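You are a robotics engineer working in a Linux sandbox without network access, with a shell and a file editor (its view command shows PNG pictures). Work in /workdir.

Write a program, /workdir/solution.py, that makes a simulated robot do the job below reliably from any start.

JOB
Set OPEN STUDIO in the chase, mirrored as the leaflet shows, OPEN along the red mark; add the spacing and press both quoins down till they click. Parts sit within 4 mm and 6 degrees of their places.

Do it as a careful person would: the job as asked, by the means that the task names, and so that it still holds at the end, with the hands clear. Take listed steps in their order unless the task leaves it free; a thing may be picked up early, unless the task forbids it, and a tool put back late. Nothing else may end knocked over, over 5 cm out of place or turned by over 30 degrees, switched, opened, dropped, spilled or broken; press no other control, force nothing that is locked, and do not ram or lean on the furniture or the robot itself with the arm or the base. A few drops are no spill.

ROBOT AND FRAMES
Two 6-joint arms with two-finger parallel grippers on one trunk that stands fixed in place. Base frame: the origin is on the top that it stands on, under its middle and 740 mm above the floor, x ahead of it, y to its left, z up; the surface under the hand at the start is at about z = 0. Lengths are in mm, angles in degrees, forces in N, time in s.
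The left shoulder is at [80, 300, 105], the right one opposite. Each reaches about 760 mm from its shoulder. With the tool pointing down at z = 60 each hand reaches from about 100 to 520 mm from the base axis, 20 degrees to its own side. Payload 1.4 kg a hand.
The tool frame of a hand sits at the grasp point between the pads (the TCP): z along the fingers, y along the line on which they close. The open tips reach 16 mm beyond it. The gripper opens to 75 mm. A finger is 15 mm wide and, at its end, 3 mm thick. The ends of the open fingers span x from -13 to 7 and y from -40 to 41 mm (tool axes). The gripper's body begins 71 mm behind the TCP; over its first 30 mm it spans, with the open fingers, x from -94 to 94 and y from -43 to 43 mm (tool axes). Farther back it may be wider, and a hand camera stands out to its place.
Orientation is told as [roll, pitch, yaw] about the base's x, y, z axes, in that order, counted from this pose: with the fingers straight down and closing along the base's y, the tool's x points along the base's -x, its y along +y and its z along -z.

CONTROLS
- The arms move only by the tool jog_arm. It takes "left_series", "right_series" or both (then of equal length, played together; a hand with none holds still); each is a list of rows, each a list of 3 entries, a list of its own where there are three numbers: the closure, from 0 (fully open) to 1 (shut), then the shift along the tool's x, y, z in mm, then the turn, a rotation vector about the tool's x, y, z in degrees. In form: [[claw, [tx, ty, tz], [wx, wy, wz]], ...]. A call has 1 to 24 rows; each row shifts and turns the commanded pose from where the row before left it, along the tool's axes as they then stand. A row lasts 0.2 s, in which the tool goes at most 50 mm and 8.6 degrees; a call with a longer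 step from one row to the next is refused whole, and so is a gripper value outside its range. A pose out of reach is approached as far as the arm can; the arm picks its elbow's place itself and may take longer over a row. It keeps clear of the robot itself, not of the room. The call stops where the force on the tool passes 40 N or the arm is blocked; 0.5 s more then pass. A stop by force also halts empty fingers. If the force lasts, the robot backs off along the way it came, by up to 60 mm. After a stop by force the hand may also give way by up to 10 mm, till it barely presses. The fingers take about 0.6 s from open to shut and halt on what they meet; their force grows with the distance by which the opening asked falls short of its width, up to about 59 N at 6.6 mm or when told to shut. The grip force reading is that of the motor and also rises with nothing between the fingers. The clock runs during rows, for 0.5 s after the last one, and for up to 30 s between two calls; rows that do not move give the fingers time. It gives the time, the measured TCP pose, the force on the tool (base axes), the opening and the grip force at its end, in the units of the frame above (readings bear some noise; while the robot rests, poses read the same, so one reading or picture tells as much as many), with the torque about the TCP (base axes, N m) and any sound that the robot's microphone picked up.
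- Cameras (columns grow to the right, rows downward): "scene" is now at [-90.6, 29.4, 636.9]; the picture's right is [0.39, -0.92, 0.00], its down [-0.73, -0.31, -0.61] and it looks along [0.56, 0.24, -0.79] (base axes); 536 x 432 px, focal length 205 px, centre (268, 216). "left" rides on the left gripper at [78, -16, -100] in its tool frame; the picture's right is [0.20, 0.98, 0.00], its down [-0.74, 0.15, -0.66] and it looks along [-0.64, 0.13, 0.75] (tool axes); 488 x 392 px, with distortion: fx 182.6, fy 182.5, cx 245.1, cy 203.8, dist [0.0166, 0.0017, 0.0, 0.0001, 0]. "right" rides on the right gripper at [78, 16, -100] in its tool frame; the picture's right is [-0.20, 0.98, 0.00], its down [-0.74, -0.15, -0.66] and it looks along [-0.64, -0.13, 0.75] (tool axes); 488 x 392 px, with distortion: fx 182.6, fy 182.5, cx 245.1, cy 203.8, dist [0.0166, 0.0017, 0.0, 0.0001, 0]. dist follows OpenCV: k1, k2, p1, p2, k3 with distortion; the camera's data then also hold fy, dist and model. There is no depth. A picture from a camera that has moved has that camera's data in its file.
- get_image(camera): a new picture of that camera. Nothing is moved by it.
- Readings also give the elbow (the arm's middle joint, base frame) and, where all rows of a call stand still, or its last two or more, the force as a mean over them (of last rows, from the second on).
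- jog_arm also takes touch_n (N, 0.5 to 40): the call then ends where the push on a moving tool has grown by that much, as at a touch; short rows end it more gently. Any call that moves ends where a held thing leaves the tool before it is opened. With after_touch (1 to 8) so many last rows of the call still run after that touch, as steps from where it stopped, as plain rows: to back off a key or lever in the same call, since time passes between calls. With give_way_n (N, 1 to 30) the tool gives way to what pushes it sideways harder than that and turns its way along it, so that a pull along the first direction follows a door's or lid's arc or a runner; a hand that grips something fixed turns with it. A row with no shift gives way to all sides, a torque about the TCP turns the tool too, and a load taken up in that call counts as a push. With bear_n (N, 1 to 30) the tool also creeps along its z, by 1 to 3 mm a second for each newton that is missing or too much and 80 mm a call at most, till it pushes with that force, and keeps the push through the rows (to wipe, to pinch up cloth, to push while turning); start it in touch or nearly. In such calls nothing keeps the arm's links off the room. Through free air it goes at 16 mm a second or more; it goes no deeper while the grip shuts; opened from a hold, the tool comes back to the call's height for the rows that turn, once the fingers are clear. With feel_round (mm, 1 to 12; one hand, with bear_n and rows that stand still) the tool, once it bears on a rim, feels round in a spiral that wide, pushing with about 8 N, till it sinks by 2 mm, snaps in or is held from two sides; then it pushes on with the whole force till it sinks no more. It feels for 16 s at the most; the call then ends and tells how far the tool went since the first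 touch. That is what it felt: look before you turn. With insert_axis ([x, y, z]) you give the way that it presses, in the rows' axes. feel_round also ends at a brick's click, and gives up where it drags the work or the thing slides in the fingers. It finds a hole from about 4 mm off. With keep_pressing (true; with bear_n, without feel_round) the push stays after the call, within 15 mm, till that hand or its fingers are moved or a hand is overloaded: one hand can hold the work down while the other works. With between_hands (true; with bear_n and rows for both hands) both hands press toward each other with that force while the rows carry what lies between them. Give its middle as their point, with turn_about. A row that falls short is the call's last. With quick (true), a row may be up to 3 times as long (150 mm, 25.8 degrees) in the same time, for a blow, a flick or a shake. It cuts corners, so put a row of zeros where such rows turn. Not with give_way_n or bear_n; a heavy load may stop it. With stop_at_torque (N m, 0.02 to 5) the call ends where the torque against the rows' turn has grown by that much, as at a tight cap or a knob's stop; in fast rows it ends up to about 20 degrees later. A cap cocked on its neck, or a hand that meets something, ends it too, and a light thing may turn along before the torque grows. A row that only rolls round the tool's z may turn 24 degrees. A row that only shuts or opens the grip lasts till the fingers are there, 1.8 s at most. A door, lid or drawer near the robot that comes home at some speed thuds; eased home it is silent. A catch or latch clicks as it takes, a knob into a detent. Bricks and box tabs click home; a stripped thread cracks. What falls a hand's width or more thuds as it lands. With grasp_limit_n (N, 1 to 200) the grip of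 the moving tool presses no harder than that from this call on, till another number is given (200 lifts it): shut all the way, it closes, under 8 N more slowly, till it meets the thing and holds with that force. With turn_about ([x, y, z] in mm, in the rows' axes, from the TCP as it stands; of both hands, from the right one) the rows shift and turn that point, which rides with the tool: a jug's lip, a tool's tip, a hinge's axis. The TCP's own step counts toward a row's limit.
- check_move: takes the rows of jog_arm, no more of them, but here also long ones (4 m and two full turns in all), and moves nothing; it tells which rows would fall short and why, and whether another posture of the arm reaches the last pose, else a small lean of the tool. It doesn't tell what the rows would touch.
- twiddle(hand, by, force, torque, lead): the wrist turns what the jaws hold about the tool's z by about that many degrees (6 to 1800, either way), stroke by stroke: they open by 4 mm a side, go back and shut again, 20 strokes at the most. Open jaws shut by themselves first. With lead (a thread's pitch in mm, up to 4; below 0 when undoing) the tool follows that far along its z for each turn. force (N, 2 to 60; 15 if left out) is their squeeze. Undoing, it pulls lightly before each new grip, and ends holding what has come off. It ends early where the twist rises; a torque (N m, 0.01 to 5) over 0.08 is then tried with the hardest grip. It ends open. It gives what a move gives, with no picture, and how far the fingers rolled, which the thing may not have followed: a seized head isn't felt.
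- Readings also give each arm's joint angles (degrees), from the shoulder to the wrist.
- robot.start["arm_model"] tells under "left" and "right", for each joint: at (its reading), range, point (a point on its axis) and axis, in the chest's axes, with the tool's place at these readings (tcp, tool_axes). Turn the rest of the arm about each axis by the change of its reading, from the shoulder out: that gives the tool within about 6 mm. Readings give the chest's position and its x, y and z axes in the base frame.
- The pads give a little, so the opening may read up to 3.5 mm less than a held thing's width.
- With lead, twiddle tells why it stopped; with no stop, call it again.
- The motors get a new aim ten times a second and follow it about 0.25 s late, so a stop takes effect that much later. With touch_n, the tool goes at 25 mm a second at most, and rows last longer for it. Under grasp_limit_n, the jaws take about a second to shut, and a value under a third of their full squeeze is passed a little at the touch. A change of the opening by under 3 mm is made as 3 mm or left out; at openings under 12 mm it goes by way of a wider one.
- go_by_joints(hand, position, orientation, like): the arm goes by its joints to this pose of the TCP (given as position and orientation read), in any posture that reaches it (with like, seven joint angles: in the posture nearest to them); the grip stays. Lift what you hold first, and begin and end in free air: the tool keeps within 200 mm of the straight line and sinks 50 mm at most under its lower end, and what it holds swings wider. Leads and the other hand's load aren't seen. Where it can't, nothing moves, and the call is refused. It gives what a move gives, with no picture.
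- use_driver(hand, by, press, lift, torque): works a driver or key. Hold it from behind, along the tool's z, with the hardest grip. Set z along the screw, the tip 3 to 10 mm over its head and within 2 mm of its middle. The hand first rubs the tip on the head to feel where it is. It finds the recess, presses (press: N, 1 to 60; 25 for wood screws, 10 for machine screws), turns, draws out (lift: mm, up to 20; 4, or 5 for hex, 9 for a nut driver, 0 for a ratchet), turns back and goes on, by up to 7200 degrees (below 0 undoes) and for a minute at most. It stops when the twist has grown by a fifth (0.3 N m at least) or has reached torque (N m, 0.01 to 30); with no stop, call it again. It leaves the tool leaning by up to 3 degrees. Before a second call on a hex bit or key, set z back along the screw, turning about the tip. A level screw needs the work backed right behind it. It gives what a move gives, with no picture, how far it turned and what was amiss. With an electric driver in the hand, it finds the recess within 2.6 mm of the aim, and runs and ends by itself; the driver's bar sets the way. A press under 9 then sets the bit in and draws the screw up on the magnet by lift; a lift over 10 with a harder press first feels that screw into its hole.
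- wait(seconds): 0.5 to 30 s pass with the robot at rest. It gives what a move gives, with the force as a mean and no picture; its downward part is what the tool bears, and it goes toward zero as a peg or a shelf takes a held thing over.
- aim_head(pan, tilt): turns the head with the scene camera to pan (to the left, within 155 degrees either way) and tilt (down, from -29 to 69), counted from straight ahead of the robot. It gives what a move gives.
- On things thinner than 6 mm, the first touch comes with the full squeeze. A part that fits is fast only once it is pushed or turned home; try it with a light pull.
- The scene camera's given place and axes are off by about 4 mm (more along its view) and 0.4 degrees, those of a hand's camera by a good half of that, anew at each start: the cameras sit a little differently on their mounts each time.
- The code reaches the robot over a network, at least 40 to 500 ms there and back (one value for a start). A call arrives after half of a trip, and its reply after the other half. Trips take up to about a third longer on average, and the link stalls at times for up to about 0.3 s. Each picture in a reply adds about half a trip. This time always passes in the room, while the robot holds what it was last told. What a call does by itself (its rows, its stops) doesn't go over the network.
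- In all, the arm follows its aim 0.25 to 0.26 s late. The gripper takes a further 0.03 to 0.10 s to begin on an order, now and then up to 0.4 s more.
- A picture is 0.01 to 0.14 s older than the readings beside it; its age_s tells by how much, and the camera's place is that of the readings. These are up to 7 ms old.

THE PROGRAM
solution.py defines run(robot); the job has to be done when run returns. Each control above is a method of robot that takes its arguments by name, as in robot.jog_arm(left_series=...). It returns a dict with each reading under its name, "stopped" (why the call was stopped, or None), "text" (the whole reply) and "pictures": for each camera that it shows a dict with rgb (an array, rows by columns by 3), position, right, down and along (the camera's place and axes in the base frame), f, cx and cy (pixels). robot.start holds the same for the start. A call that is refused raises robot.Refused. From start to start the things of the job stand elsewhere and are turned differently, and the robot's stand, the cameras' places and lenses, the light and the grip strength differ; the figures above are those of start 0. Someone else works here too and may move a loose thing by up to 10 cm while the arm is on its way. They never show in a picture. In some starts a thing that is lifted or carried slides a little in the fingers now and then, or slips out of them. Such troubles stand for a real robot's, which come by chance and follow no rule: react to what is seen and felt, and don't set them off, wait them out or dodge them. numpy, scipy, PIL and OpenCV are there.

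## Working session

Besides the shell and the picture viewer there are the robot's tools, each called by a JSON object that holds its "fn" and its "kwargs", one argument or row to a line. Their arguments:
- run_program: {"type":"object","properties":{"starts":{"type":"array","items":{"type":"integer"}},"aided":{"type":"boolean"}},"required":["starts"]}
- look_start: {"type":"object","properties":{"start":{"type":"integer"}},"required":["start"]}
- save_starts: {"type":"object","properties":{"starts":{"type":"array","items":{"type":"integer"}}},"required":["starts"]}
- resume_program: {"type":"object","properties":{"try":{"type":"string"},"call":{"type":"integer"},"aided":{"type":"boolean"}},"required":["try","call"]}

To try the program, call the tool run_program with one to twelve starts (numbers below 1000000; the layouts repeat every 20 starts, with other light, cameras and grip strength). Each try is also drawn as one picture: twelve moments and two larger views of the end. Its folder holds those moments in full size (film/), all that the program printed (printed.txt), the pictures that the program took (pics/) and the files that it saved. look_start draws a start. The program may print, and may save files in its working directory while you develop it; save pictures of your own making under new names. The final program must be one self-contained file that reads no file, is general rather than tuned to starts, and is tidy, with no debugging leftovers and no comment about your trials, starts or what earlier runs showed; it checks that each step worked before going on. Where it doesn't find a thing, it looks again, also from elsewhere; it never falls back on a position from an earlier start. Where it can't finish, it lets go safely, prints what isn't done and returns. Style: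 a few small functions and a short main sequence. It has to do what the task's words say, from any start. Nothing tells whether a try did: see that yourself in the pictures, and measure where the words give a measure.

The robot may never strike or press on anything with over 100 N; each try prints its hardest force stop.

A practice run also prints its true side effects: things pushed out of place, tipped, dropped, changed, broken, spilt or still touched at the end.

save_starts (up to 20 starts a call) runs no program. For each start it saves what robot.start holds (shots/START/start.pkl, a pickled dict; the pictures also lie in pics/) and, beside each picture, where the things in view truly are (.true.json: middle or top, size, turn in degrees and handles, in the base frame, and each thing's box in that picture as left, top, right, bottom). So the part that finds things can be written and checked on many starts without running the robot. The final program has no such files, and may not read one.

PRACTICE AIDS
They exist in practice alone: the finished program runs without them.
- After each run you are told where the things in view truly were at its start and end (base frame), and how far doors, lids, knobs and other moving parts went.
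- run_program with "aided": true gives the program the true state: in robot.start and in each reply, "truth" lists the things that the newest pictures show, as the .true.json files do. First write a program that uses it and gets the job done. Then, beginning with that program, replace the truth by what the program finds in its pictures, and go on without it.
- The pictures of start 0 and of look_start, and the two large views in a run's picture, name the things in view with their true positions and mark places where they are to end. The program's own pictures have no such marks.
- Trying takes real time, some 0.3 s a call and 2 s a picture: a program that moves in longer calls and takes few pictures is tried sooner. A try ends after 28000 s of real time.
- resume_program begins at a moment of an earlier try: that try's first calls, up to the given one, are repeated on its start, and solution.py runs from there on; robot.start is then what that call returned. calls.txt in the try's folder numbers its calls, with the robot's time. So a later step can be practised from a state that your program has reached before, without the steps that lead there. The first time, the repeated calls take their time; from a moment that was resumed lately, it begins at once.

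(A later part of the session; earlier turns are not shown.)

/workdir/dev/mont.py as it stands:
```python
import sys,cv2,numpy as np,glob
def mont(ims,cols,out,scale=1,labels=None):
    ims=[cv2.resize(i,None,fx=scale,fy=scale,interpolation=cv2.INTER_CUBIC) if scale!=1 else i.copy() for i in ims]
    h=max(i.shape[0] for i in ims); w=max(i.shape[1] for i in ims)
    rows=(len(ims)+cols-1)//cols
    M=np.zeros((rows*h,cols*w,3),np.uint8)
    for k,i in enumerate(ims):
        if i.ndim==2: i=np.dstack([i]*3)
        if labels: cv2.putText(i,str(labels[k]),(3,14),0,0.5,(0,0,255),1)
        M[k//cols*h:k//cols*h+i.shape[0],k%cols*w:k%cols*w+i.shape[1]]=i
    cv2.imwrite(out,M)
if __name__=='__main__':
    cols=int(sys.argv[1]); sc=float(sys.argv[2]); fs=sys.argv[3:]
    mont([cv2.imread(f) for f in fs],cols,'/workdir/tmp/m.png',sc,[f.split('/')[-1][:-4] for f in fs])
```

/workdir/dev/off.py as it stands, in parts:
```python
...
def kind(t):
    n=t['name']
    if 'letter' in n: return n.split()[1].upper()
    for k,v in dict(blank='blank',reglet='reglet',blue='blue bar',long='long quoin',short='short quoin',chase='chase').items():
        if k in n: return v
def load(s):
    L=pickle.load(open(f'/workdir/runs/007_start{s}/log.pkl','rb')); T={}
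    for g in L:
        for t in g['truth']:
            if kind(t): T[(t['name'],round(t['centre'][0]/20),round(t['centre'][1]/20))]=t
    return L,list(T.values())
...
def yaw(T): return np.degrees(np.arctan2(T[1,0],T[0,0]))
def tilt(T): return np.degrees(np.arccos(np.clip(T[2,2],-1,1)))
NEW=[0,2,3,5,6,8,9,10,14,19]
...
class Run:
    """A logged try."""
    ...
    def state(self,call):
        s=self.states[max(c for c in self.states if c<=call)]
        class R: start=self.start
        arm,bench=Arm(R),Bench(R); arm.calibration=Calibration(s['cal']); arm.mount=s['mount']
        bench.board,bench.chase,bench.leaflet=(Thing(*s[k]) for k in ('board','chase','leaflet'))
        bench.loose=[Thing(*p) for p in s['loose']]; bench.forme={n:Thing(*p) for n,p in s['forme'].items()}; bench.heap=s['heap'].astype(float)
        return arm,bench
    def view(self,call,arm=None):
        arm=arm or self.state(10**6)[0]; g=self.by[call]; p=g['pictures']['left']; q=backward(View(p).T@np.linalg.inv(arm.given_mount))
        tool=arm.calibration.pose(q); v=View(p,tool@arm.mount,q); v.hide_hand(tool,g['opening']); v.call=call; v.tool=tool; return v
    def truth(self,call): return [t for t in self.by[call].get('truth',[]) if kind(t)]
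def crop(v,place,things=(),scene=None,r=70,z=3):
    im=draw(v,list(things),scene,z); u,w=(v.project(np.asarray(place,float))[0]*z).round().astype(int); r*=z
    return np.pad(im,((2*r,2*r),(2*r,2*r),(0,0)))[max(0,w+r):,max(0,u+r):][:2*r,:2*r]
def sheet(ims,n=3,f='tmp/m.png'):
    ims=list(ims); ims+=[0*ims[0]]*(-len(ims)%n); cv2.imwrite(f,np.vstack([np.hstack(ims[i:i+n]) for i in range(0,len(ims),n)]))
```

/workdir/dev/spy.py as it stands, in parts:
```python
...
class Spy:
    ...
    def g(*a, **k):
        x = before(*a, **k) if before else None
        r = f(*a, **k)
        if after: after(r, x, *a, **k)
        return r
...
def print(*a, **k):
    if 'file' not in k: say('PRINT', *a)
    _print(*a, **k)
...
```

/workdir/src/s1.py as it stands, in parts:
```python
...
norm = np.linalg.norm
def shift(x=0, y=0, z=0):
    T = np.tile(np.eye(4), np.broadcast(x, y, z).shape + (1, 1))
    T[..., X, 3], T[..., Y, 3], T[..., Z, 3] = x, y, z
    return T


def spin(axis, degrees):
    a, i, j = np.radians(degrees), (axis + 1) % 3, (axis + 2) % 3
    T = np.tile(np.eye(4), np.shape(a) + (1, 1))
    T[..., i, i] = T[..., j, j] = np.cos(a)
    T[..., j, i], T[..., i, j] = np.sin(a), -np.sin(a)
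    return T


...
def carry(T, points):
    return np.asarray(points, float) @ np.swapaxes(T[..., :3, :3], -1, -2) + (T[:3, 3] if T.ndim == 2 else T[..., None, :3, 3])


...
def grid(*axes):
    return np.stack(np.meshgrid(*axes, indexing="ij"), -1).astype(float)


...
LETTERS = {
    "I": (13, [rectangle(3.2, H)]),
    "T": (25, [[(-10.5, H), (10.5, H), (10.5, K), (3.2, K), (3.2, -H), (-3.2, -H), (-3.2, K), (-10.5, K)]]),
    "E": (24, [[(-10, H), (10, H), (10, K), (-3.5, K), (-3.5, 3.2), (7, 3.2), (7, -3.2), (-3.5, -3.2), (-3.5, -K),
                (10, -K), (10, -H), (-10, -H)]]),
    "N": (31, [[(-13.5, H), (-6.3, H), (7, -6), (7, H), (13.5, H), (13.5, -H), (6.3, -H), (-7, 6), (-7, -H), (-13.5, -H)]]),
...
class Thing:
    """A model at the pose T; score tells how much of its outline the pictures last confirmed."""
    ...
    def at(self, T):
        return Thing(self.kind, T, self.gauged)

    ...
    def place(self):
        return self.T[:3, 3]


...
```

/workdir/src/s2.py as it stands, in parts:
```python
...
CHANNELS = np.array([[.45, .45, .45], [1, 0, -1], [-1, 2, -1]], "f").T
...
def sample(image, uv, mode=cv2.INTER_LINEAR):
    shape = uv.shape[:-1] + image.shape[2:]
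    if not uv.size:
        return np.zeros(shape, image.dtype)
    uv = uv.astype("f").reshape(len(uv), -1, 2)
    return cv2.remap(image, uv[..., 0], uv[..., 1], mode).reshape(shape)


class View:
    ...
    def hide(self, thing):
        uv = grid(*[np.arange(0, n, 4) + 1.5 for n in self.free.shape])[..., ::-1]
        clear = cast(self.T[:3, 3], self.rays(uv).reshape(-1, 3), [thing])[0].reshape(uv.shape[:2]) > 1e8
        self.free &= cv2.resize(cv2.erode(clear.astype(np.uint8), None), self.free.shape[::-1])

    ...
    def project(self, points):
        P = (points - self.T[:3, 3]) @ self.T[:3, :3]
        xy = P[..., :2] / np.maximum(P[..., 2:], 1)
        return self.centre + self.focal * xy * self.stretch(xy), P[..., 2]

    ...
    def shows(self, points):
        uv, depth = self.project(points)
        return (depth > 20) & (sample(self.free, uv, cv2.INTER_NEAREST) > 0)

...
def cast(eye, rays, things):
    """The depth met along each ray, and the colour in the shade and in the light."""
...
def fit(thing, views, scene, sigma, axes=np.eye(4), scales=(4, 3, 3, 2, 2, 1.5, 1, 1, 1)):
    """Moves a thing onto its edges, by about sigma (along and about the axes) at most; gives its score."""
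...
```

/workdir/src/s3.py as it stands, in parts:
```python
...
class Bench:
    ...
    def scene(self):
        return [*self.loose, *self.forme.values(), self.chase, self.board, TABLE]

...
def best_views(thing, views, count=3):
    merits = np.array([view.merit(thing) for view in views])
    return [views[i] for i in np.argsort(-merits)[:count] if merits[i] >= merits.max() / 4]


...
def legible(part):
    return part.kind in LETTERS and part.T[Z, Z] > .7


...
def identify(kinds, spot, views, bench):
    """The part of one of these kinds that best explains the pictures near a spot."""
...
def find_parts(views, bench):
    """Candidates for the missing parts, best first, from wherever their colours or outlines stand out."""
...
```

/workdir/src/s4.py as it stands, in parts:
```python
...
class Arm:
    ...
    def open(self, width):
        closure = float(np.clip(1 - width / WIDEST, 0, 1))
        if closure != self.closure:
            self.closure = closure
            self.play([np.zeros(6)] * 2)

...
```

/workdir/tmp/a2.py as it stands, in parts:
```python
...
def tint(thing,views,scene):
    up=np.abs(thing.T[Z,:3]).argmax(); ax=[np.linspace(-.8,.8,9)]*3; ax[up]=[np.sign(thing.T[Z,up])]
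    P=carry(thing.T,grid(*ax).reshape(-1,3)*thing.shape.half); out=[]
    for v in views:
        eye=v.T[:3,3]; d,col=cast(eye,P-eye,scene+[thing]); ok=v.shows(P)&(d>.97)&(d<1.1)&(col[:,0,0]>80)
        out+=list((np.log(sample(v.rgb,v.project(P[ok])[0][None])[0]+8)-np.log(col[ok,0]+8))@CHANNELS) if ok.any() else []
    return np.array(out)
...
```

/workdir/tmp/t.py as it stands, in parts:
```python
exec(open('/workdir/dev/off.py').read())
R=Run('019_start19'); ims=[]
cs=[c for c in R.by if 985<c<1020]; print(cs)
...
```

```bash
cd /workdir; cat > tmp/a3.py <<'E'
exec(open('/workdir/dev/off.py').read())
exec(open('/workdir/tmp/a2.py').read().split('np.set_print')[0].split('\n',1)[1])
np.set_printoptions(precision=2)
R=Run('019_start2'); arm,bench=R.state(327)
ims=[]
for calls in ([5, 8, 11, 14, 17, 20, 23, 26, 29, 32, 40, 43, 46, 49, 52, 55, 58],[334, 337, 340, 343, 346, 349, 352, 355, 358, 361, 364]):
    arm,bench=R.state(112 if calls[0]==5 else 327)
    views=[R.view(c,arm) for c in calls]
    for v in views: v.hide(bench.leaflet)
    D=[p for p in bench.loose if p.kind=='D'][0]
    print('D',np.median(tint(D,best_views(D,views),bench.scene()),0))
    bench.loose=[p for p in bench.loose if p.kind!='D' and not (p.kind=='blank' and p.place[X]>600)]
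    print('W',np.median(tint(bench.board,views,bench.scene()),0))
    for spot in [(331,439),(705,321),(468,491),(96.8,115.4),(368.5,389.6),(59.7,78.6),(62.6,-278.5),(429,451),(714,333),(25.9,53.3),(653.5,356),(496.6,243.3)]:
        p=identify(['blank'],np.r_[spot,0.],views,bench)
        c=tint(p,best_views(p,views),bench.scene())
        print(p.place.round(),'s%.2f e%.0f t%.0f'%(p.score,p.expected,tilt(p.T)),np.median(c,0) if len(c) else None, np.percentile(np.abs(c-np.median(c,0)),75,0) if len(c) else None)
        if calls[0]==5: ims.append(crop(best_views(p,views)[0],p.place,[p],r=40,z=3))
sheet(ims,4)
E
python tmp/a3.py
```

```text
D [-0.3  -0.11 -0.21]
W [-0.21  0.12  0.06]
[333. 442.   9.] s0.57 e126 t0 [0.05 0.05 0.07] [0.15 0.08 0.02]
[695. 317.  10.] s0.66 e40 t90 [ 0.47 -0.07  0.12] [0.08 0.06 0.02]
[470. 488.  13.] s0.38 e104 t111 [-0.22  0.07  0.11] [0.4  0.05 0.02]
[ 96. 114.  16.] s0.53 e78 t22 [0.1  0.01 0.11] [0.09 0.03 0.02]
[370. 382.  14.] s0.48 e86 t24 [-0.32  0.09  0.12] [0.27 0.12 0.11]
[35. 58. 15.] s0.40 e108 t22 [-0.21 -0.    0.1 ] [0.27 0.1  0.02]
[  54. -281.    9.] s0.00 e6 t0 None None
[453. 437.  11.] s0.52 e55 t87 [0.24 0.03 0.06] [0.11 0.09 0.01]
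[694. 316.  10.] s0.59 e30 t90 [ 0.46 -0.06  0.12] [0.07 0.05 0.02]
[32. 37. 16.] s0.45 e105 t18 [-0.09 -0.24  0.11] [0.25 0.22 0.01]
[654. 357.   9.] s0.38 e128 t0 [ 0.31 -0.07  0.09] [0.45 0.19 0.03]
[524. 221.  18.] s0.17 e112 t0 [-0.4  -0.1   0.11] [0.37 0.48 0.17]
D [-0.2  -0.13 -0.22]
W [-0.14  0.12  0.06]
[333. 442.   9.] s0.79 e93 t0 [0.16 0.01 0.06] [0.04 0.03 0.01]
[713. 335.   9.] s0.18 e7 t0 [ 0.5  -0.02  0.14] [0.04 0.03 0.01]
[460. 481.   9.] s0.56 e128 t0 [-0.21  0.14  0.13] [0.23 0.02 0.02]
[80. 95. 12.] s0.34 e66 t21 [-0.03  0.04  0.12] [0.09 0.02 0.01]
[388. 406.   9.] s0.39 e79 t22 [-0.27  0.06  0.11] [0.23 0.08 0.03]
[53. 68. 11.] s0.37 e95 t22 [0.02 0.01 0.11] [0.11 0.03 0.01]
[  63. -279.    9.] s0.56 e57 t0 [-1.1  -0.22  0.1 ] [0.1  0.02 0.02]
[413. 431.  10.] s0.43 e115 t23 [-0.19  0.12  0.11] [0.2  0.12 0.04]
[714. 335.   9.] s0.20 e6 t0 [ 0.51 -0.02  0.14] [0.04 0.03 0.01]
[ 6. 57. 25.] s0.53 e85 t85 [-0.17 -0.04  0.09] [0.07 0.01 0.01]
[651. 356.  13.] s0.47 e127 t29 [0.36 0.09 0.12] [0.17 0.07 0.02]
[531. 231.  18.] s0.29 e172 t0 [-0.24  0.1   0.11] [0.25 0.35 0.18]Traceback (most recent call last):
  File "/workdir/tmp/a3.py", line 19, in <module>
    sheet(ims,4)
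    ~~~~~^^^^^^^
  File "<string>", line 63, in sheet
    return _nx.concatenate(arrs, 0, dtype=dtype, casting=casting)
           ~~~~~~~~~~~~~~~^^^^^^^^^^^^^^^^^^^^^^^^^^^^^^^^^^^^^^^
ValueError: all the input array dimensions except for the concatenation axis must match exactly, but along dimension 1, the array at index 0 has size 960 and the array at index 1 has size 720
```

View /workdir/tmp/m.png

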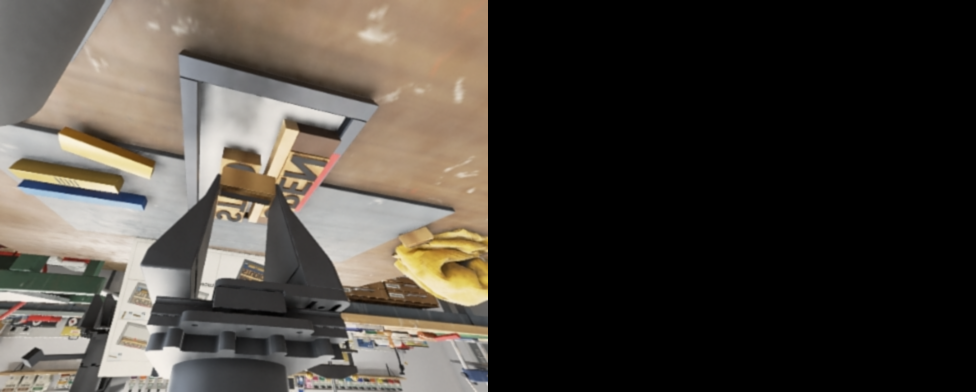

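```bash
cd /workdir; cat > tmp/a4.py <<'E'
exec(open('/workdir/dev/off.py').read())
R=Run('019_start2'); arm,bench=R.state(112)
print([g['call'] for g in R.pics if 95<g['call']<112])
bench.loose=[p for p in bench.loose if p.kind!='D']
views=[R.view(c,arm) for c in [5, 8, 11, 14, 17, 20, 23, 26, 29, 32, 40, 43, 46, 49, 52, 55, 58]+[g['call'] for g in R.pics if 97<g['call']<105]]
p=identify(['blank'],np.r_[331,439,0.],views,bench); print(p.place,p.score,yaw(p.T),tilt(p.T))
ims=[]
for v in best_views(p,views,6):
    q=p.at(p.T); fit(q,[v],bench.scene(),(2,2,.3,.3,.3,1),scales=(2,1.5,1)); print(v.call,q.place,'%.2f %.0f'%(q.score,q.expected))
    ims.append(crop(v,p.place,[q],r=40,z=4))
print([(kind(t),t['centre'],t['tilt']) for t in R.truth(104) if kind(t) in ('blank','D')])
sheet(ims,3)
E
python tmp/a4.py
```

```text
[97, 100, 104, 107, 111]
[331.4 443.7  10. ] 0.5628203231695922 -155.5444431062347 90.00211972534005
100 [331.4 443.7   9.9] 0.71 59
104 [331.7 439.5   9.9] 0.44 59
55 [331.4 443.7  10. ] 0.38 9
52 [332.9 443.2  10. ] 0.74 74
5 [331.9 441.6  10. ] 0.14 42
58 [330.9 442.   10. ] 0.50 51
[('blank', [331.0, 444.0, 9.0], 0), ('blank', [451.0, 437.0, 18.0], 0), ('D', [565.0, 459.0, 14.0], 90)]
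```

View /workdir/tmp/m.png

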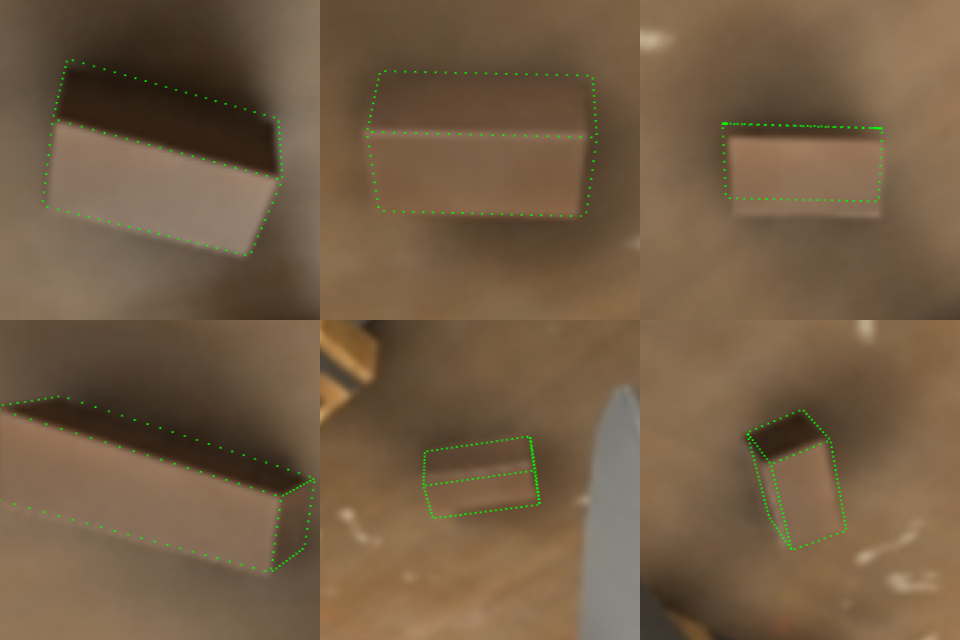

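```bash
cd /workdir; cat > tmp/a5.py <<'E'
exec(open('/workdir/dev/off.py').read())
np.set_printoptions(precision=3)
def faces_(thing,v,scene,lo=.7):
    P=carry(thing.T,grid(*[np.linspace(-lo,lo,6)]*3).reshape(-1,3)*thing.shape.half); eye=v.T[:3,3]
    P=P[v.shows(P)]
    if not len(P): return None
    ok=cast(eye,P-eye,[t for t in scene if t is not thing])[0]>cast(eye,P-eye,[thing])[0]
    return np.median(np.log(sample(v.rgb,v.project(P[ok])[0][None])[0]+8)@CHANNELS,0) if ok.sum()>20 else None
for s in NEW:
    arm,b0,ov,views,T=pickle.load(open(f'tmp/cal{s}.pkl','rb')); P=pickle.load(open(f'tmp/parts{s}.pkl','rb'))
    board=Thing('board',b0.board.T); chase=Thing('chase',b0.chase.T); P=[Thing(p.kind,p.T) for p in P]
    G=shift(361,177,4.5)@spin(Z,-135)@np.linalg.inv(board.T)
    W=[faces_(board,v,[chase]+P,.9) for v in views]; W=np.array([w for w in W if w is not None])
    F=[]
    for v in views:
        tool=v.T@np.linalg.inv(arm.mount); pts=carry(tool,[(x,sd*37.5,z) for sd in(-1,1) for z in range(-30,10,5) for x in (-5,0,3)])
        F.append(np.median(np.log(sample(v.rgb,v.project(pts)[0][None])[0]+8)@CHANNELS,0))
    F=np.array(F); o='%d W%s sd%s F%s sd%s'%(s,np.median(W,0)[1:],W.std(0)[1:],np.median(F,0)[1:],F.std(0)[1:]); print(o)
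    for p in P:
        t=min(T,key=lambda t:norm(carry(G,p.place)-t['centre'])); true=norm(carry(G,p.place)-t['centre'])<15
        if p.kind=='blank':
            c=[faces_(p,v,[chase]+P) for v in best_views(p,views)]; print('     ',true,*[(x-np.median(W,0))[1:].round(2) for x in c if x is not None])
E
python tmp/a5.py
```

```text
0 W[0.029 0.032] sd[0.016 0.004] F[0.03  0.001] sd[0.046 0.01 ]
      True [ 0.32 -0.04] [ 0.35 -0.05] [ 0.23 -0.07]
      True [ 0.37 -0.05] [ 0.3  -0.07] [ 0.38 -0.05]
2 W[0.119 0.06 ] sd[0.025 0.006] F[0.165 0.042] sd[0.03  0.007]
      True [ 0.42 -0.04] [ 0.32 -0.05] [ 0.22 -0.04]
      False [0.25 0.02]
      True [ 0.34 -0.04] [ 0.32 -0.04] [ 0.42 -0.03]
      False [ 0.3 -0. ] [ 0.29 -0.  ]
      False [0.34 0.01] [-0.   -0.01]
3 W[ 0.033 -0.012] sd[0.005 0.006] F[ 0.049 -0.031] sd[0.024 0.005]
      True [ 0.35 -0.04] [ 0.29 -0.04] [ 0.38 -0.03]
      True [ 0.4  -0.04] [ 0.3  -0.05] [ 0.39 -0.04]
5 W[0.049 0.035] sd[0.013 0.007] F[0.116 0.027] sd[0.029 0.01 ]
      True [ 0.37 -0.05] [ 0.43 -0.04] [ 0.41 -0.05]
      True [0.43 0.  ] [ 0.46 -0.01]
6 W[-0.045  0.013] sd[0.012 0.005] F[-0.028 -0.014] sd[0.032 0.006]
      True [ 0.37 -0.04] [ 0.4  -0.04] [ 0.43 -0.04]
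      True [ 0.42 -0.03] [ 0.46 -0.04] [ 0.38 -0.05]
8 W[0.033 0.042] sd[0.012 0.004] F[0.102 0.023] sd[0.032 0.008]
      True [ 0.38 -0.04] [ 0.34 -0.05] [ 0.46 -0.03]
      True [ 0.36 -0.03] [ 0.44 -0.04] [ 0.45 -0.04]
9 W[0.023 0.05 ] sd[0.008 0.003] F[0.062 0.03 ] sd[0.041 0.007]
      True [ 0.42 -0.04] [ 0.39 -0.02] [ 0.41 -0.04]
      True [ 0.36 -0.05] [ 0.34 -0.05] [ 0.43 -0.04]
10 W[0.121 0.053] sd[0.018 0.003] F[0.204 0.035] sd[0.048 0.005]
      True [ 0.34 -0.04] [ 0.38 -0.03] [ 0.4  -0.03]
      True [ 0.38 -0.02] [ 0.39 -0.02] [ 0.28 -0.  ]
14 W[-0.012  0.011] sd[0.01  0.003] F[ 0.041 -0.003] sd[0.033 0.006]
      True [ 0.44 -0.03] [ 0.49 -0.03] [ 0.48 -0.03]
      True [ 0.45 -0.03] [ 0.4  -0.03] [ 0.47 -0.02]
19 W[0.    0.012] sd[0.008 0.002] F[ 0.044 -0.004] sd[0.031 0.011]
      True [ 0.33 -0.04] [ 0.38 -0.04] [ 0.37 -0.03]
      True [ 0.34 -0.01] [ 0.35 -0.05] [ 0.46 -0.02]
```

```bash
cd /workdir; cat > tmp/a6.py <<'E'
exec(open('/workdir/dev/off.py').read())
R=Run(sys.argv[1]); arm,bench=R.state(int(sys.argv[2]))
line_=[l for l in open(glob.glob('/workdir/runs/%s*/log.txt'%sys.argv[1])[0]) if 'stock views' in l and ' c%s '%sys.argv[2] in l][0]
views=[R.view(c,arm) for c in eval(line_.split('views')[1])]
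for v in views: v.hide(bench.leaflet)
_i=identify
def identify(kinds,spot,views,bench):
    t=time.time(); p=_i(kinds,spot,views,bench); print(spot[:2],len(kinds),'->',p.kind,p.place,'t%.0f s%.2f e%.0f'%(tilt(p.T),p.score,p.expected),'%.0fs'%(time.time()-t),flush=True); return p
P=find_parts(views,bench); print([(p.kind,round(float(p.score),2)) for p in P])
E
python tmp/a6.py 019_start2 58
```

```text
[140.   2.] 1 -> blue bar [181.   42.9  18. ] t0 s0.87 e611 1s
[200. 130.] 4 -> long quoin [177.6  96.   17. ] t90 s0.79 e707 3s
[144. 178.] 3 -> short quoin [184.9 106.4  17. ] t90 s0.70 e633 3s
[128. 146.] 3 -> short quoin [184.9 106.4  17. ] t90 s0.70 e633 3s
[156. 194.] 3 -> short quoin [139.2 166.7  12.3] t90 s0.77 e604 3s
[560. 458.] 2 -> reglet [616.3 504.4   9. ] t0 s0.54 e334 2s
[636. 574.] 2 -> D [648.2 569.7  14. ] t90 s0.51 e95 1s
[104. 130.] 2 -> reglet [134.6 131.6   6.7] t90 s0.40 e138 2s
[156. 150.] 2 -> reglet [165.4  78.   15.5] t90 s0.52 e623 2s
[108. 154.] 2 -> D [129.2 147.3   9.7] t85 s0.56 e302 2s
[140. -94.] 2 -> reglet [ 154.6 -121.4    1.2] t93 s0.93 e292 2s
[572. 522.] 1 -> D [594.3 503.7  14. ] t90 s0.48 e113 1s
[448. 434.] 1 -> blank [451.8 433.6  17.9] t0 s0.81 e148 1s
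[332. 442.] 1 -> blank [331.2 439.5   9. ] t0 s0.58 e143 1s
[328. 462.] 1 -> blank [331.1 439.5   9. ] t0 s0.58 e143 1s
[704. 318.] 1 -> blank [701.9 333.7  16.7] t21 s0.53 e19 0s
[716. 302.] 1 -> blank [697.8 315.8  10. ] t90 s0.61 e28 0s
[56. 82.] 1 -> blank [42.4 60.2 15.3] t26 s0.43 e101 0s
[732. 350.] 1 -> blank [715.8 337.1   9. ] t0 s0.46 e20 0s
[ 84. 106.] 1 -> blank [ 90.8 105.1  10. ] t90 s0.43 e80 0s
[ 140. -142.] 1 -> blank [ 139.7 -140.4    9. ] t0 s0.34 e107 0s
[76. 86.] 1 -> blank [59.8 74.8 10. ] t90 s0.36 e92 0s
[ 84. 126.] 1 -> blank [ 92.3 110.   16.8] t22 s0.51 e104 1s
[56. 62.] 1 -> blank [34.  38.7 16.9] t20 s0.46 e92 0s
[ 60. 102.] 1 -> blank [63.7 82.  16.1] t23 s0.40 e102 0s
[36. 74.] 1 -> blank [31.4 52.1 18.6] t19 s0.45 e100 0s
[340. 366.] 1 -> blank [347.1 368.6   9. ] t0 s0.40 e179 1s
[648. 314.] 1 -> blank [670.1 313.9  17. ] t2 s0.76 e131 0s
[ 156. -154.] 1 -> blank [ 141.2 -141.4    9. ] t0 s0.34 e107 1s
[ 124. -130.] 1 -> blank [ 139.3 -140.1    9. ] t0 s0.34 e107 0s
[164. 166.] 1 -> blank [152.1 169.5  19.4] t3 s0.32 e250 1s
[324. 354.] 1 -> blank [346.5 370.4  11.8] t23 s0.36 e146 1s
[352. 382.] 1 -> blank [360.9 369.5  21. ] t90 s0.36 e131 1s
[176. 182.] 1 -> blank [161.5 190.3  16.4] t22 s0.31 e188 1s
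[488. 482.] 1 -> blank [468.  489.5  12.1] t117 s0.46 e183 1s
[380. 310.] 1 -> blank [377.9 286.8  20.7] t10 s0.35 e194 1s
[('reglet', 0.93), ('blue bar', 0.87), ('blank', 0.81), ('long quoin', 0.79), ('short quoin', 0.77), ('blank', 0.61), ('blank', 0.58), ('reglet', 0.54), ('D', 0.51), ('blank', 0.51)]
```

```bash
cd /workdir; cat > tmp/a5.py <<'E'
exec(open('/workdir/dev/off.py').read())
np.set_printoptions(precision=2)
def hue(v,P):
    P=P[v.shows(P)]
    return np.log(sample(v.rgb,v.project(P)[0][None])[0].mean(0)+8)@CHANNELS[:,1:] if len(P)>20 else None
def white(v,tool,opening):
    pts=carry(tool,[(x,sd*opening/2,z) for sd in(-1,1) for z in range(-30,10,5) for x in (-5,0,3)])
    return np.median(np.log(sample(v.rgb,v.project(pts)[0][None])[0]+8)@CHANNELS[:,1:],0)
S={}
for s in NEW:
    arm,b0,ov,views,T=pickle.load(open(f'tmp/cal{s}.pkl','rb')); P=pickle.load(open(f'tmp/parts{s}.pkl','rb'))
    board=Thing('board',b0.board.T); sc=[p.score for p in P]; P=[Thing(p.kind,p.T) for p in P]
    G=shift(361,177,4.5)@spin(Z,-135)@np.linalg.inv(board.T)
    for p,score in zip(P,sc):
        t=min(T,key=lambda t:norm(carry(G,p.place)-t['centre'])); true=norm(carry(G,p.place)-t['centre'])<15 or score>.705
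        c=[(hue(v,carry(p.T,grid(*[np.linspace(-.7,.7,6)]*3).reshape(-1,3)*p.shape.half)),white(v,v.T@np.linalg.inv(arm.mount),75)) for v in best_views(p,views)]
        c=[a-b for a,b in c if a is not None]
        k=('' if true else 'FALSE ')+('letter%d'%legible(p) if p.kind in LETTERS else p.kind[-5:])
        if len(c): S.setdefault(k,[]).append(np.mean(c,0))
for k in sorted(S):
    a=np.array(S[k]); print(k,len(a),'min',a.min(0),'5%',np.percentile(a,5,0),'med',np.median(a,0),'95%',np.percentile(a,95,0),'max',a.max(0))
    if 'FALSE' in k: print('      ',*a)
E
python tmp/a5.py
```

```text
FALSE blank 3 min [0.12 0.02] 5% [0.13 0.02] med [0.16 0.03] 95% [0.23 0.04] max [0.24 0.04]
       [0.12 0.03] [0.24 0.02] [0.16 0.04]
FALSE eglet 5 min [-0.07  0.02] 5% [-0.06  0.03] med [0.72 0.48] 95% [0.79 0.58] max [0.8 0.6]
       [0.72 0.48] [-0.03  0.04] [-0.07  0.02] [0.8 0.6] [0.74 0.48]
FALSE letter0 9 min [0.78 0.46] 5% [0.78 0.47] med [0.88 0.55] 95% [0.95 0.57] max [0.96 0.58]
       [0.93 0.49] [0.96 0.51] [0.89 0.54] [0.83 0.58] [0.87 0.56] [0.78 0.46] [0.89 0.57] [0.79 0.57] [0.88 0.55]
FALSE quoin 7 min [0.41 0.26] 5% [0.52 0.35] med [0.79 0.57] 95% [0.92 0.61] max [0.94 0.62]
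       [0.87 0.57] [0.94 0.6 ] [0.41 0.26] [0.77 0.62] [0.83 0.6 ] [0.79 0.56] [0.77 0.56]
blank 20 min [ 0.25 -0.03] 5% [ 0.27 -0.02] med [ 0.34 -0.02] 95% [0.41 0.  ] max [0.42 0.02]
e bar 10 min [-0.78 -0.04] 5% [-0.75 -0.02] med [-0.66  0.03] 95% [-0.57  0.09] max [-0.57  0.1 ]
eglet 11 min [-0.1   0.03] 5% [-0.04  0.03] med [0.15 0.09] 95% [0.25 0.15] max [0.26 0.16]
letter0 4 min [0.24 0.14] 5% [0.25 0.15] med [0.35 0.2 ] 95% [0.47 0.24] max [0.48 0.24]
letter1 96 min [0.15 0.06] 5% [0.25 0.08] med [0.39 0.14] 95% [0.52 0.19] max [0.58 0.23]
quoin 16 min [0.11 0.11] 5% [0.16 0.14] med [0.32 0.21] 95% [0.6  0.46] max [0.64 0.49]
```

```bash
cd /workdir; for s in 9 19; do echo == $s; grep -E "chase|PRINT|NOT THERE|PRESS|!" runs/019_start$s/log.txt | cut -c1-150 | head -48; done; grep -h " stop " runs/019_start*/log.txt | sed 's/.* s//' | sort -n | tr '\n' ' '
```

```text
== 9
[170 c108 r189] feet [  0.6   0.4   0.7  -3.4   1.5  -1.3 -10.    4.3  -3.9   0.2  -1.    0.    0.9  -0.8  -5.    0.1  -0.2   0. ] chase [270.1 276.6 
[365 c491 r363]    ! stopped in row 9 (left hand): the held thing left the tool; the commanded pose is now the measured one {'stopped in row 9 (left h
[365 c491 r363] PRINT Setback: the arm was stopped: stopped in row 9 (left hand): the held thing left the tool; the commanded pose is now the measured
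[414 c530 r401]     chase [-2.1  0.2  0.   0.   0.  -0.2] [268.2 275.4   9.2] y47.2 t0.2
[462 c589 r443]     chase [ 2.9 -0.7  0.  -0.  -0.   0.1] [270.6 277.    9.3] y47.4 t0.2
[676 c850 r632]     chase [ 1.9  1.6  0.  -0.  -0.  -0. ] [269.5 278.8   9.5] y47.4 t0.2
[769 c980 r730]     chase [ 2.1 -1.4 -0.  -0.  -0.   0.1] [272.5 277.9   9.4] y47.6 t0.2
[806 c1009 r757]     chase [-0.9  1.9  1.7 -3.  -0.1 -0.3] [270.5 278.4  11.1] y47.3 t2.8
[868 c1059 r803]     chase [-3.7 -1.2 -0.1  0.  -0.   0.7] [268.6 275.1  11.1] y48.1 t2.8
[886 c1075 r820] PRINT Setback: the chase is not where it was
[929 c1112 r850]     chase [ 2.4  1.5 -0.7 -2.9  0.9 -0.7] [269.2 277.9  10.4] y47.4 t5.8
[1214 c1461 r1112]     chase [-2.3  1.5  0.1 -0.  -0.   0.3] [267.1 278.6  10.2] y47.8 t5.8
[1311 c1542 r1187]     chase [ 2.4  1.2  0.2 -0.  -0.   0.1] [267.7 280.6  10.2] y47.6 t5.8
[1349 c1591 r1221] PRINT Setback: the chase is not where it was
[1417 c1648 r1269]     chase [-0.5  2.4  0.2 -0.  -0.1  0.7] [265.1 280.1  10.2] y48.2 t5.8
[1497 c1708 r1338] PRESS 14
[1529 c1729 r1359]    ! None {'heard': 'snap'}
[1551 c1741 r1378]    ! None {'left hand out of reach, approached as far as the arm can': "row 6 (row 6: the arm would meet the robot's body; short by
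[1551 c1741 r1378] PRINT Setback: the arm fell short
[1556 c1744 r1380]    ! None {'left hand out of reach, approached as far as the arm can': "row 1 (row 1: the arm would meet the robot's body; short by
[1597 c1780 r1406]     chase [ 1.5 -2.6  0.5  3.7 -0.1 -0. ] [267.8 280.7  10.9] y48.1 t2.2
[1610 c1790 r1415]    ! None {'left hand out of reach, approached as far as the arm can': "row 7 (row 7: the arm would meet the robot's body; short by
[1812 c1988 r1583] PRESS 15
[1850 c2010 r1617]    ! None {'heard': 'snap'}
[1859 c2035 r1626] PRINT Setback: no clear way
[1867 c2059 r1633] PRINT Setback: no clear way
[1874 c2061 r1635] PRINT The forme is set and locked.
== 19
[167 c100 r193] feet [ 0.4  1.3  0.6  2.7  1.2 -1.4 20.1 -1.3 -5.6 -0.2 -1.7  0.   1.1  0.1 -4.2  0.2 -0.3 -0. ] chase [264.4 277.4   8.8] y-44 t5 s0.
[591 c588 r571]     chase [ 0.9 -2.4 -0.1  0.   0.   0.1] [263.3 276.6   9. ] y-43.8 t4.8
[615 c640 r594]     chase [-1.5  2.   0.2  0.   0.   0.1] [263.6 279.    9. ] y-43.7 t4.8
[630 c653 r610]     NOT THERE reglet [274.6 279.7  23.3] y-44 t5 s0.00 seen reglet [264.2 288.2  22.1] y-45 t5 s0.47 exp 165
[635 c657 r614]     chase [ 1.2  1.6 -0.1  0.   0.   0. ] [264.7 278.3   9. ] y-43.9 t4.8
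[909 c1014 r874] PRINT Setback: no room for the hand
[916 c1017 r878]    ! None {'left hand out of reach, approached as far as the arm can': 'row 2 (row 2: joint 4 at its end (1 is at the shoulder); shor
[960 c1055 r913]     chase [ 1.5 -1.5 -0.1 -0.   0.  -0.5] [264.9 276.3   9. ] y-44.2 t4.8
[960 c1055 r916] PRINT Setback: the I is missing
[1012 c1099 r953]     NOT THERE reglet [282.1 285.2  22.9] y-44 t5 s0.58 seen reglet [301.7 265.3  25.3] y-44 t5 s0.61 exp 141
[1018 c1102 r958]     chase [-2.3 -0.9  0.2  0.  -0.   0.2] [263.  277.3   9. ] y-43.9 t4.8
[1199 c1312 r1116]     chase [ 1.9 -2.6 -0.2 -0.   0.  -0.3] [262.9 276.8   8.9] y-44.0 t4.8
[1223 c1358 r1138]     chase [-1.3  3.5  0.1  0.  -0.   0.2] [264.4 280.2   8.9] y-43.8 t4.8
[1275 c1397 r1174]     chase [ 2.  -1.  -0.2 -0.   0.  -0.5] [264.4 276.8   8.9] y-44.4 t4.8
[1340 c1474 r1223] PRESS 14
[1406 c1518 r1270]    ! None {'left hand out of reach, approached as far as the arm can': "row 1 (row 1: the arm would meet the robot's body; short by
[1406 c1518 r1270] PRINT Setback: the arm fell short
[1452 c1558 r1304] PRESS 14
[1491 c1585 r1334]     chase [-1.9  0.9  0.2  0.  -0.   0.5] [263.8 279.9   8.9] y-43.6 t4.8
[1519 c1604 r1351]    ! None {'left hand out of reach, approached as far as the arm can': "row 2 (row 2: the arm would meet the robot's body; short by
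[1519 c1604 r1351] PRINT Setback: the arm fell short
[1571 c1650 r1386] PRESS 14
[1598 c1667 r1406]    ! None {'heard': 'snap'}
[1626 c1718 r1432]    ! None {'left hand out of reach, approached as far as the arm can': "row 3 (row 3: the arm would meet the robot's body; short by
[1626 c1718 r1432] PRINT Setback: the arm fell short
[1629 c1720 r1433]    ! None {'left hand out of reach, approached as far as the arm can': "row 3 (row 3: the arm would meet the robot's body; short by
[1652 c1740 r1449]     chase [-1.3  1.7  0.1  0.1 -0.   0.8] [265.1 279.1   8.9] y-43.5 t4.8
[1728 c1826 r1518] PRESS 15
[1740 c1834 r1529]    ! None {'heard': 'snap'}
[1752 c1842 r1537] PRINT The forme is set and locked.
0.13 0.27 0.35 0.40 0.42 0.46 0.47 0.47 0.50 0.51 0.51 0.51 0.55 0.55 0.56 0.56 0.56 0.57 0.57 0.58 0.59 0.60 0.60 0.61 0.62 0.62 0.63 0.63 0.64 0.64 0.65 0.66 0.66 0.67 0.67 0.68 0.68 0.68 0.69 0.71 0.71 0.71 0.72 0.72 0.75 0.77 0.78 0.79 0.81 0.83 0.85 0.85 0.86 
```

```bash
cd /workdir; cat > tmp/a7.py <<'E'
exec(open('/workdir/dev/off.py').read())
for name in ('019_start9','019_start19'):
    R=Run(name); last={}
    for g in R.pics:
        T=R.truth(g['call']); ch=[t for t in T if kind(t)=='chase']
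        for t in T:
            if ch and 'quoin' in kind(t) and norm(np.subtract(t['centre'],ch[0]['centre']))<100 and t['centre'][2]<45:
                a=ch[0].get('turn',ch[0].get('yaw')); d=np.subtract(t['centre'],ch[0]['centre'])
                key=tuple(t['centre'])
                if last.get(kind(t))!=key: print(name,g['call'],kind(t),d,{k:v for k,v in ch[0].items() if k in('tilt','turn','yaw','heading')})
                last[kind(t)]=key
    print(ch[0])
E
python tmp/a7.py; grep -A12 "PRESS 14" runs/019_start19/log.txt | grep -E "push|offset|PRESS" | cut -c1-120; grep -B1 -A4 "PRESS" runs/019_start9/log.txt | grep -E "push|offset|PRESS"| cut -c1-120; grep FINAL runs/019_start19/log.txt
```

```text
019_start9 1708 long quoin [ 48. -33.   8.] {'yaw': 48.0, 'tilt': 0}
019_start9 1739 long quoin [ 48. -33.   7.] {'yaw': 48.0, 'tilt': 0}
{'name': 'type chase', 'centre': [270.0, 277.0, 17.0], 'size': [198.0, 160.0, 16.0], 'yaw': 48.0, 'tilt': 0, 'foot_top_z': [9.0, 25.0]}
019_start19 1474 long quoin [-36. -43.   7.] {'yaw': -44.0, 'tilt': 5}
019_start19 1707 long quoin [-35. -47.   8.] {'yaw': -44.0, 'tilt': 5}
{'name': 'type chase', 'centre': [261.0, 282.0, 16.0], 'size': [198.0, 160.0, 16.0], 'yaw': -44.0, 'tilt': 5, 'foot_top_z': [0.0, 32.0]}
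[1340 c1474 r1223] PRESS 14
[1340 c1474 r1223]   push 14 0 [-3.5  0.7  0.2]
[1379 c1499 r1253]   push 14 0 [-3.6  1.2 -0.1]
[1452 c1558 r1304] PRESS 14
[1452 c1558 r1304]   push 14 0 [-4.   1.2  0.1]
[1491 c1585 r1334]   push 14 0 [-2.9  0.8 -0.1]
[1571 c1650 r1386] PRESS 14
[1571 c1650 r1386]   push 14 0 [-3.8  1.1  0.3]
[1497 c1708 r1338]   offset [-2.8 -6.  -1. ] s0.70
[1497 c1708 r1338] PRESS 14
[1497 c1708 r1338]   push 14 0 [-2.8 -6.  -1. ]
[1812 c1988 r1583]   offset [-1.  -0.7 -1. ] s0.74
[1812 c1988 r1583] PRESS 15
[1752 c1842 r1537] FINAL [-1.9  0.1  0.1] [-1.8  0.1 -0.4] [-2.   0.   0.2] [-2.   0.5 -0.2] [-1.6  0.5 -0.4] [-2.   0.4 -0.6] [-1.2  1.2 -0.4] [-1.8  0.8 -0.1] [-1.6  0.5  0.1] [-1.7  0.8 -0.1] [-1.9  0.9 -0.5] [-1.3  0.7 -0.2] [-1.6  0.9 -0.1] [-0.5  0.3 -0.2] [-1.5 -0.4  0.3] [-0.8  0.  -0.8]
```

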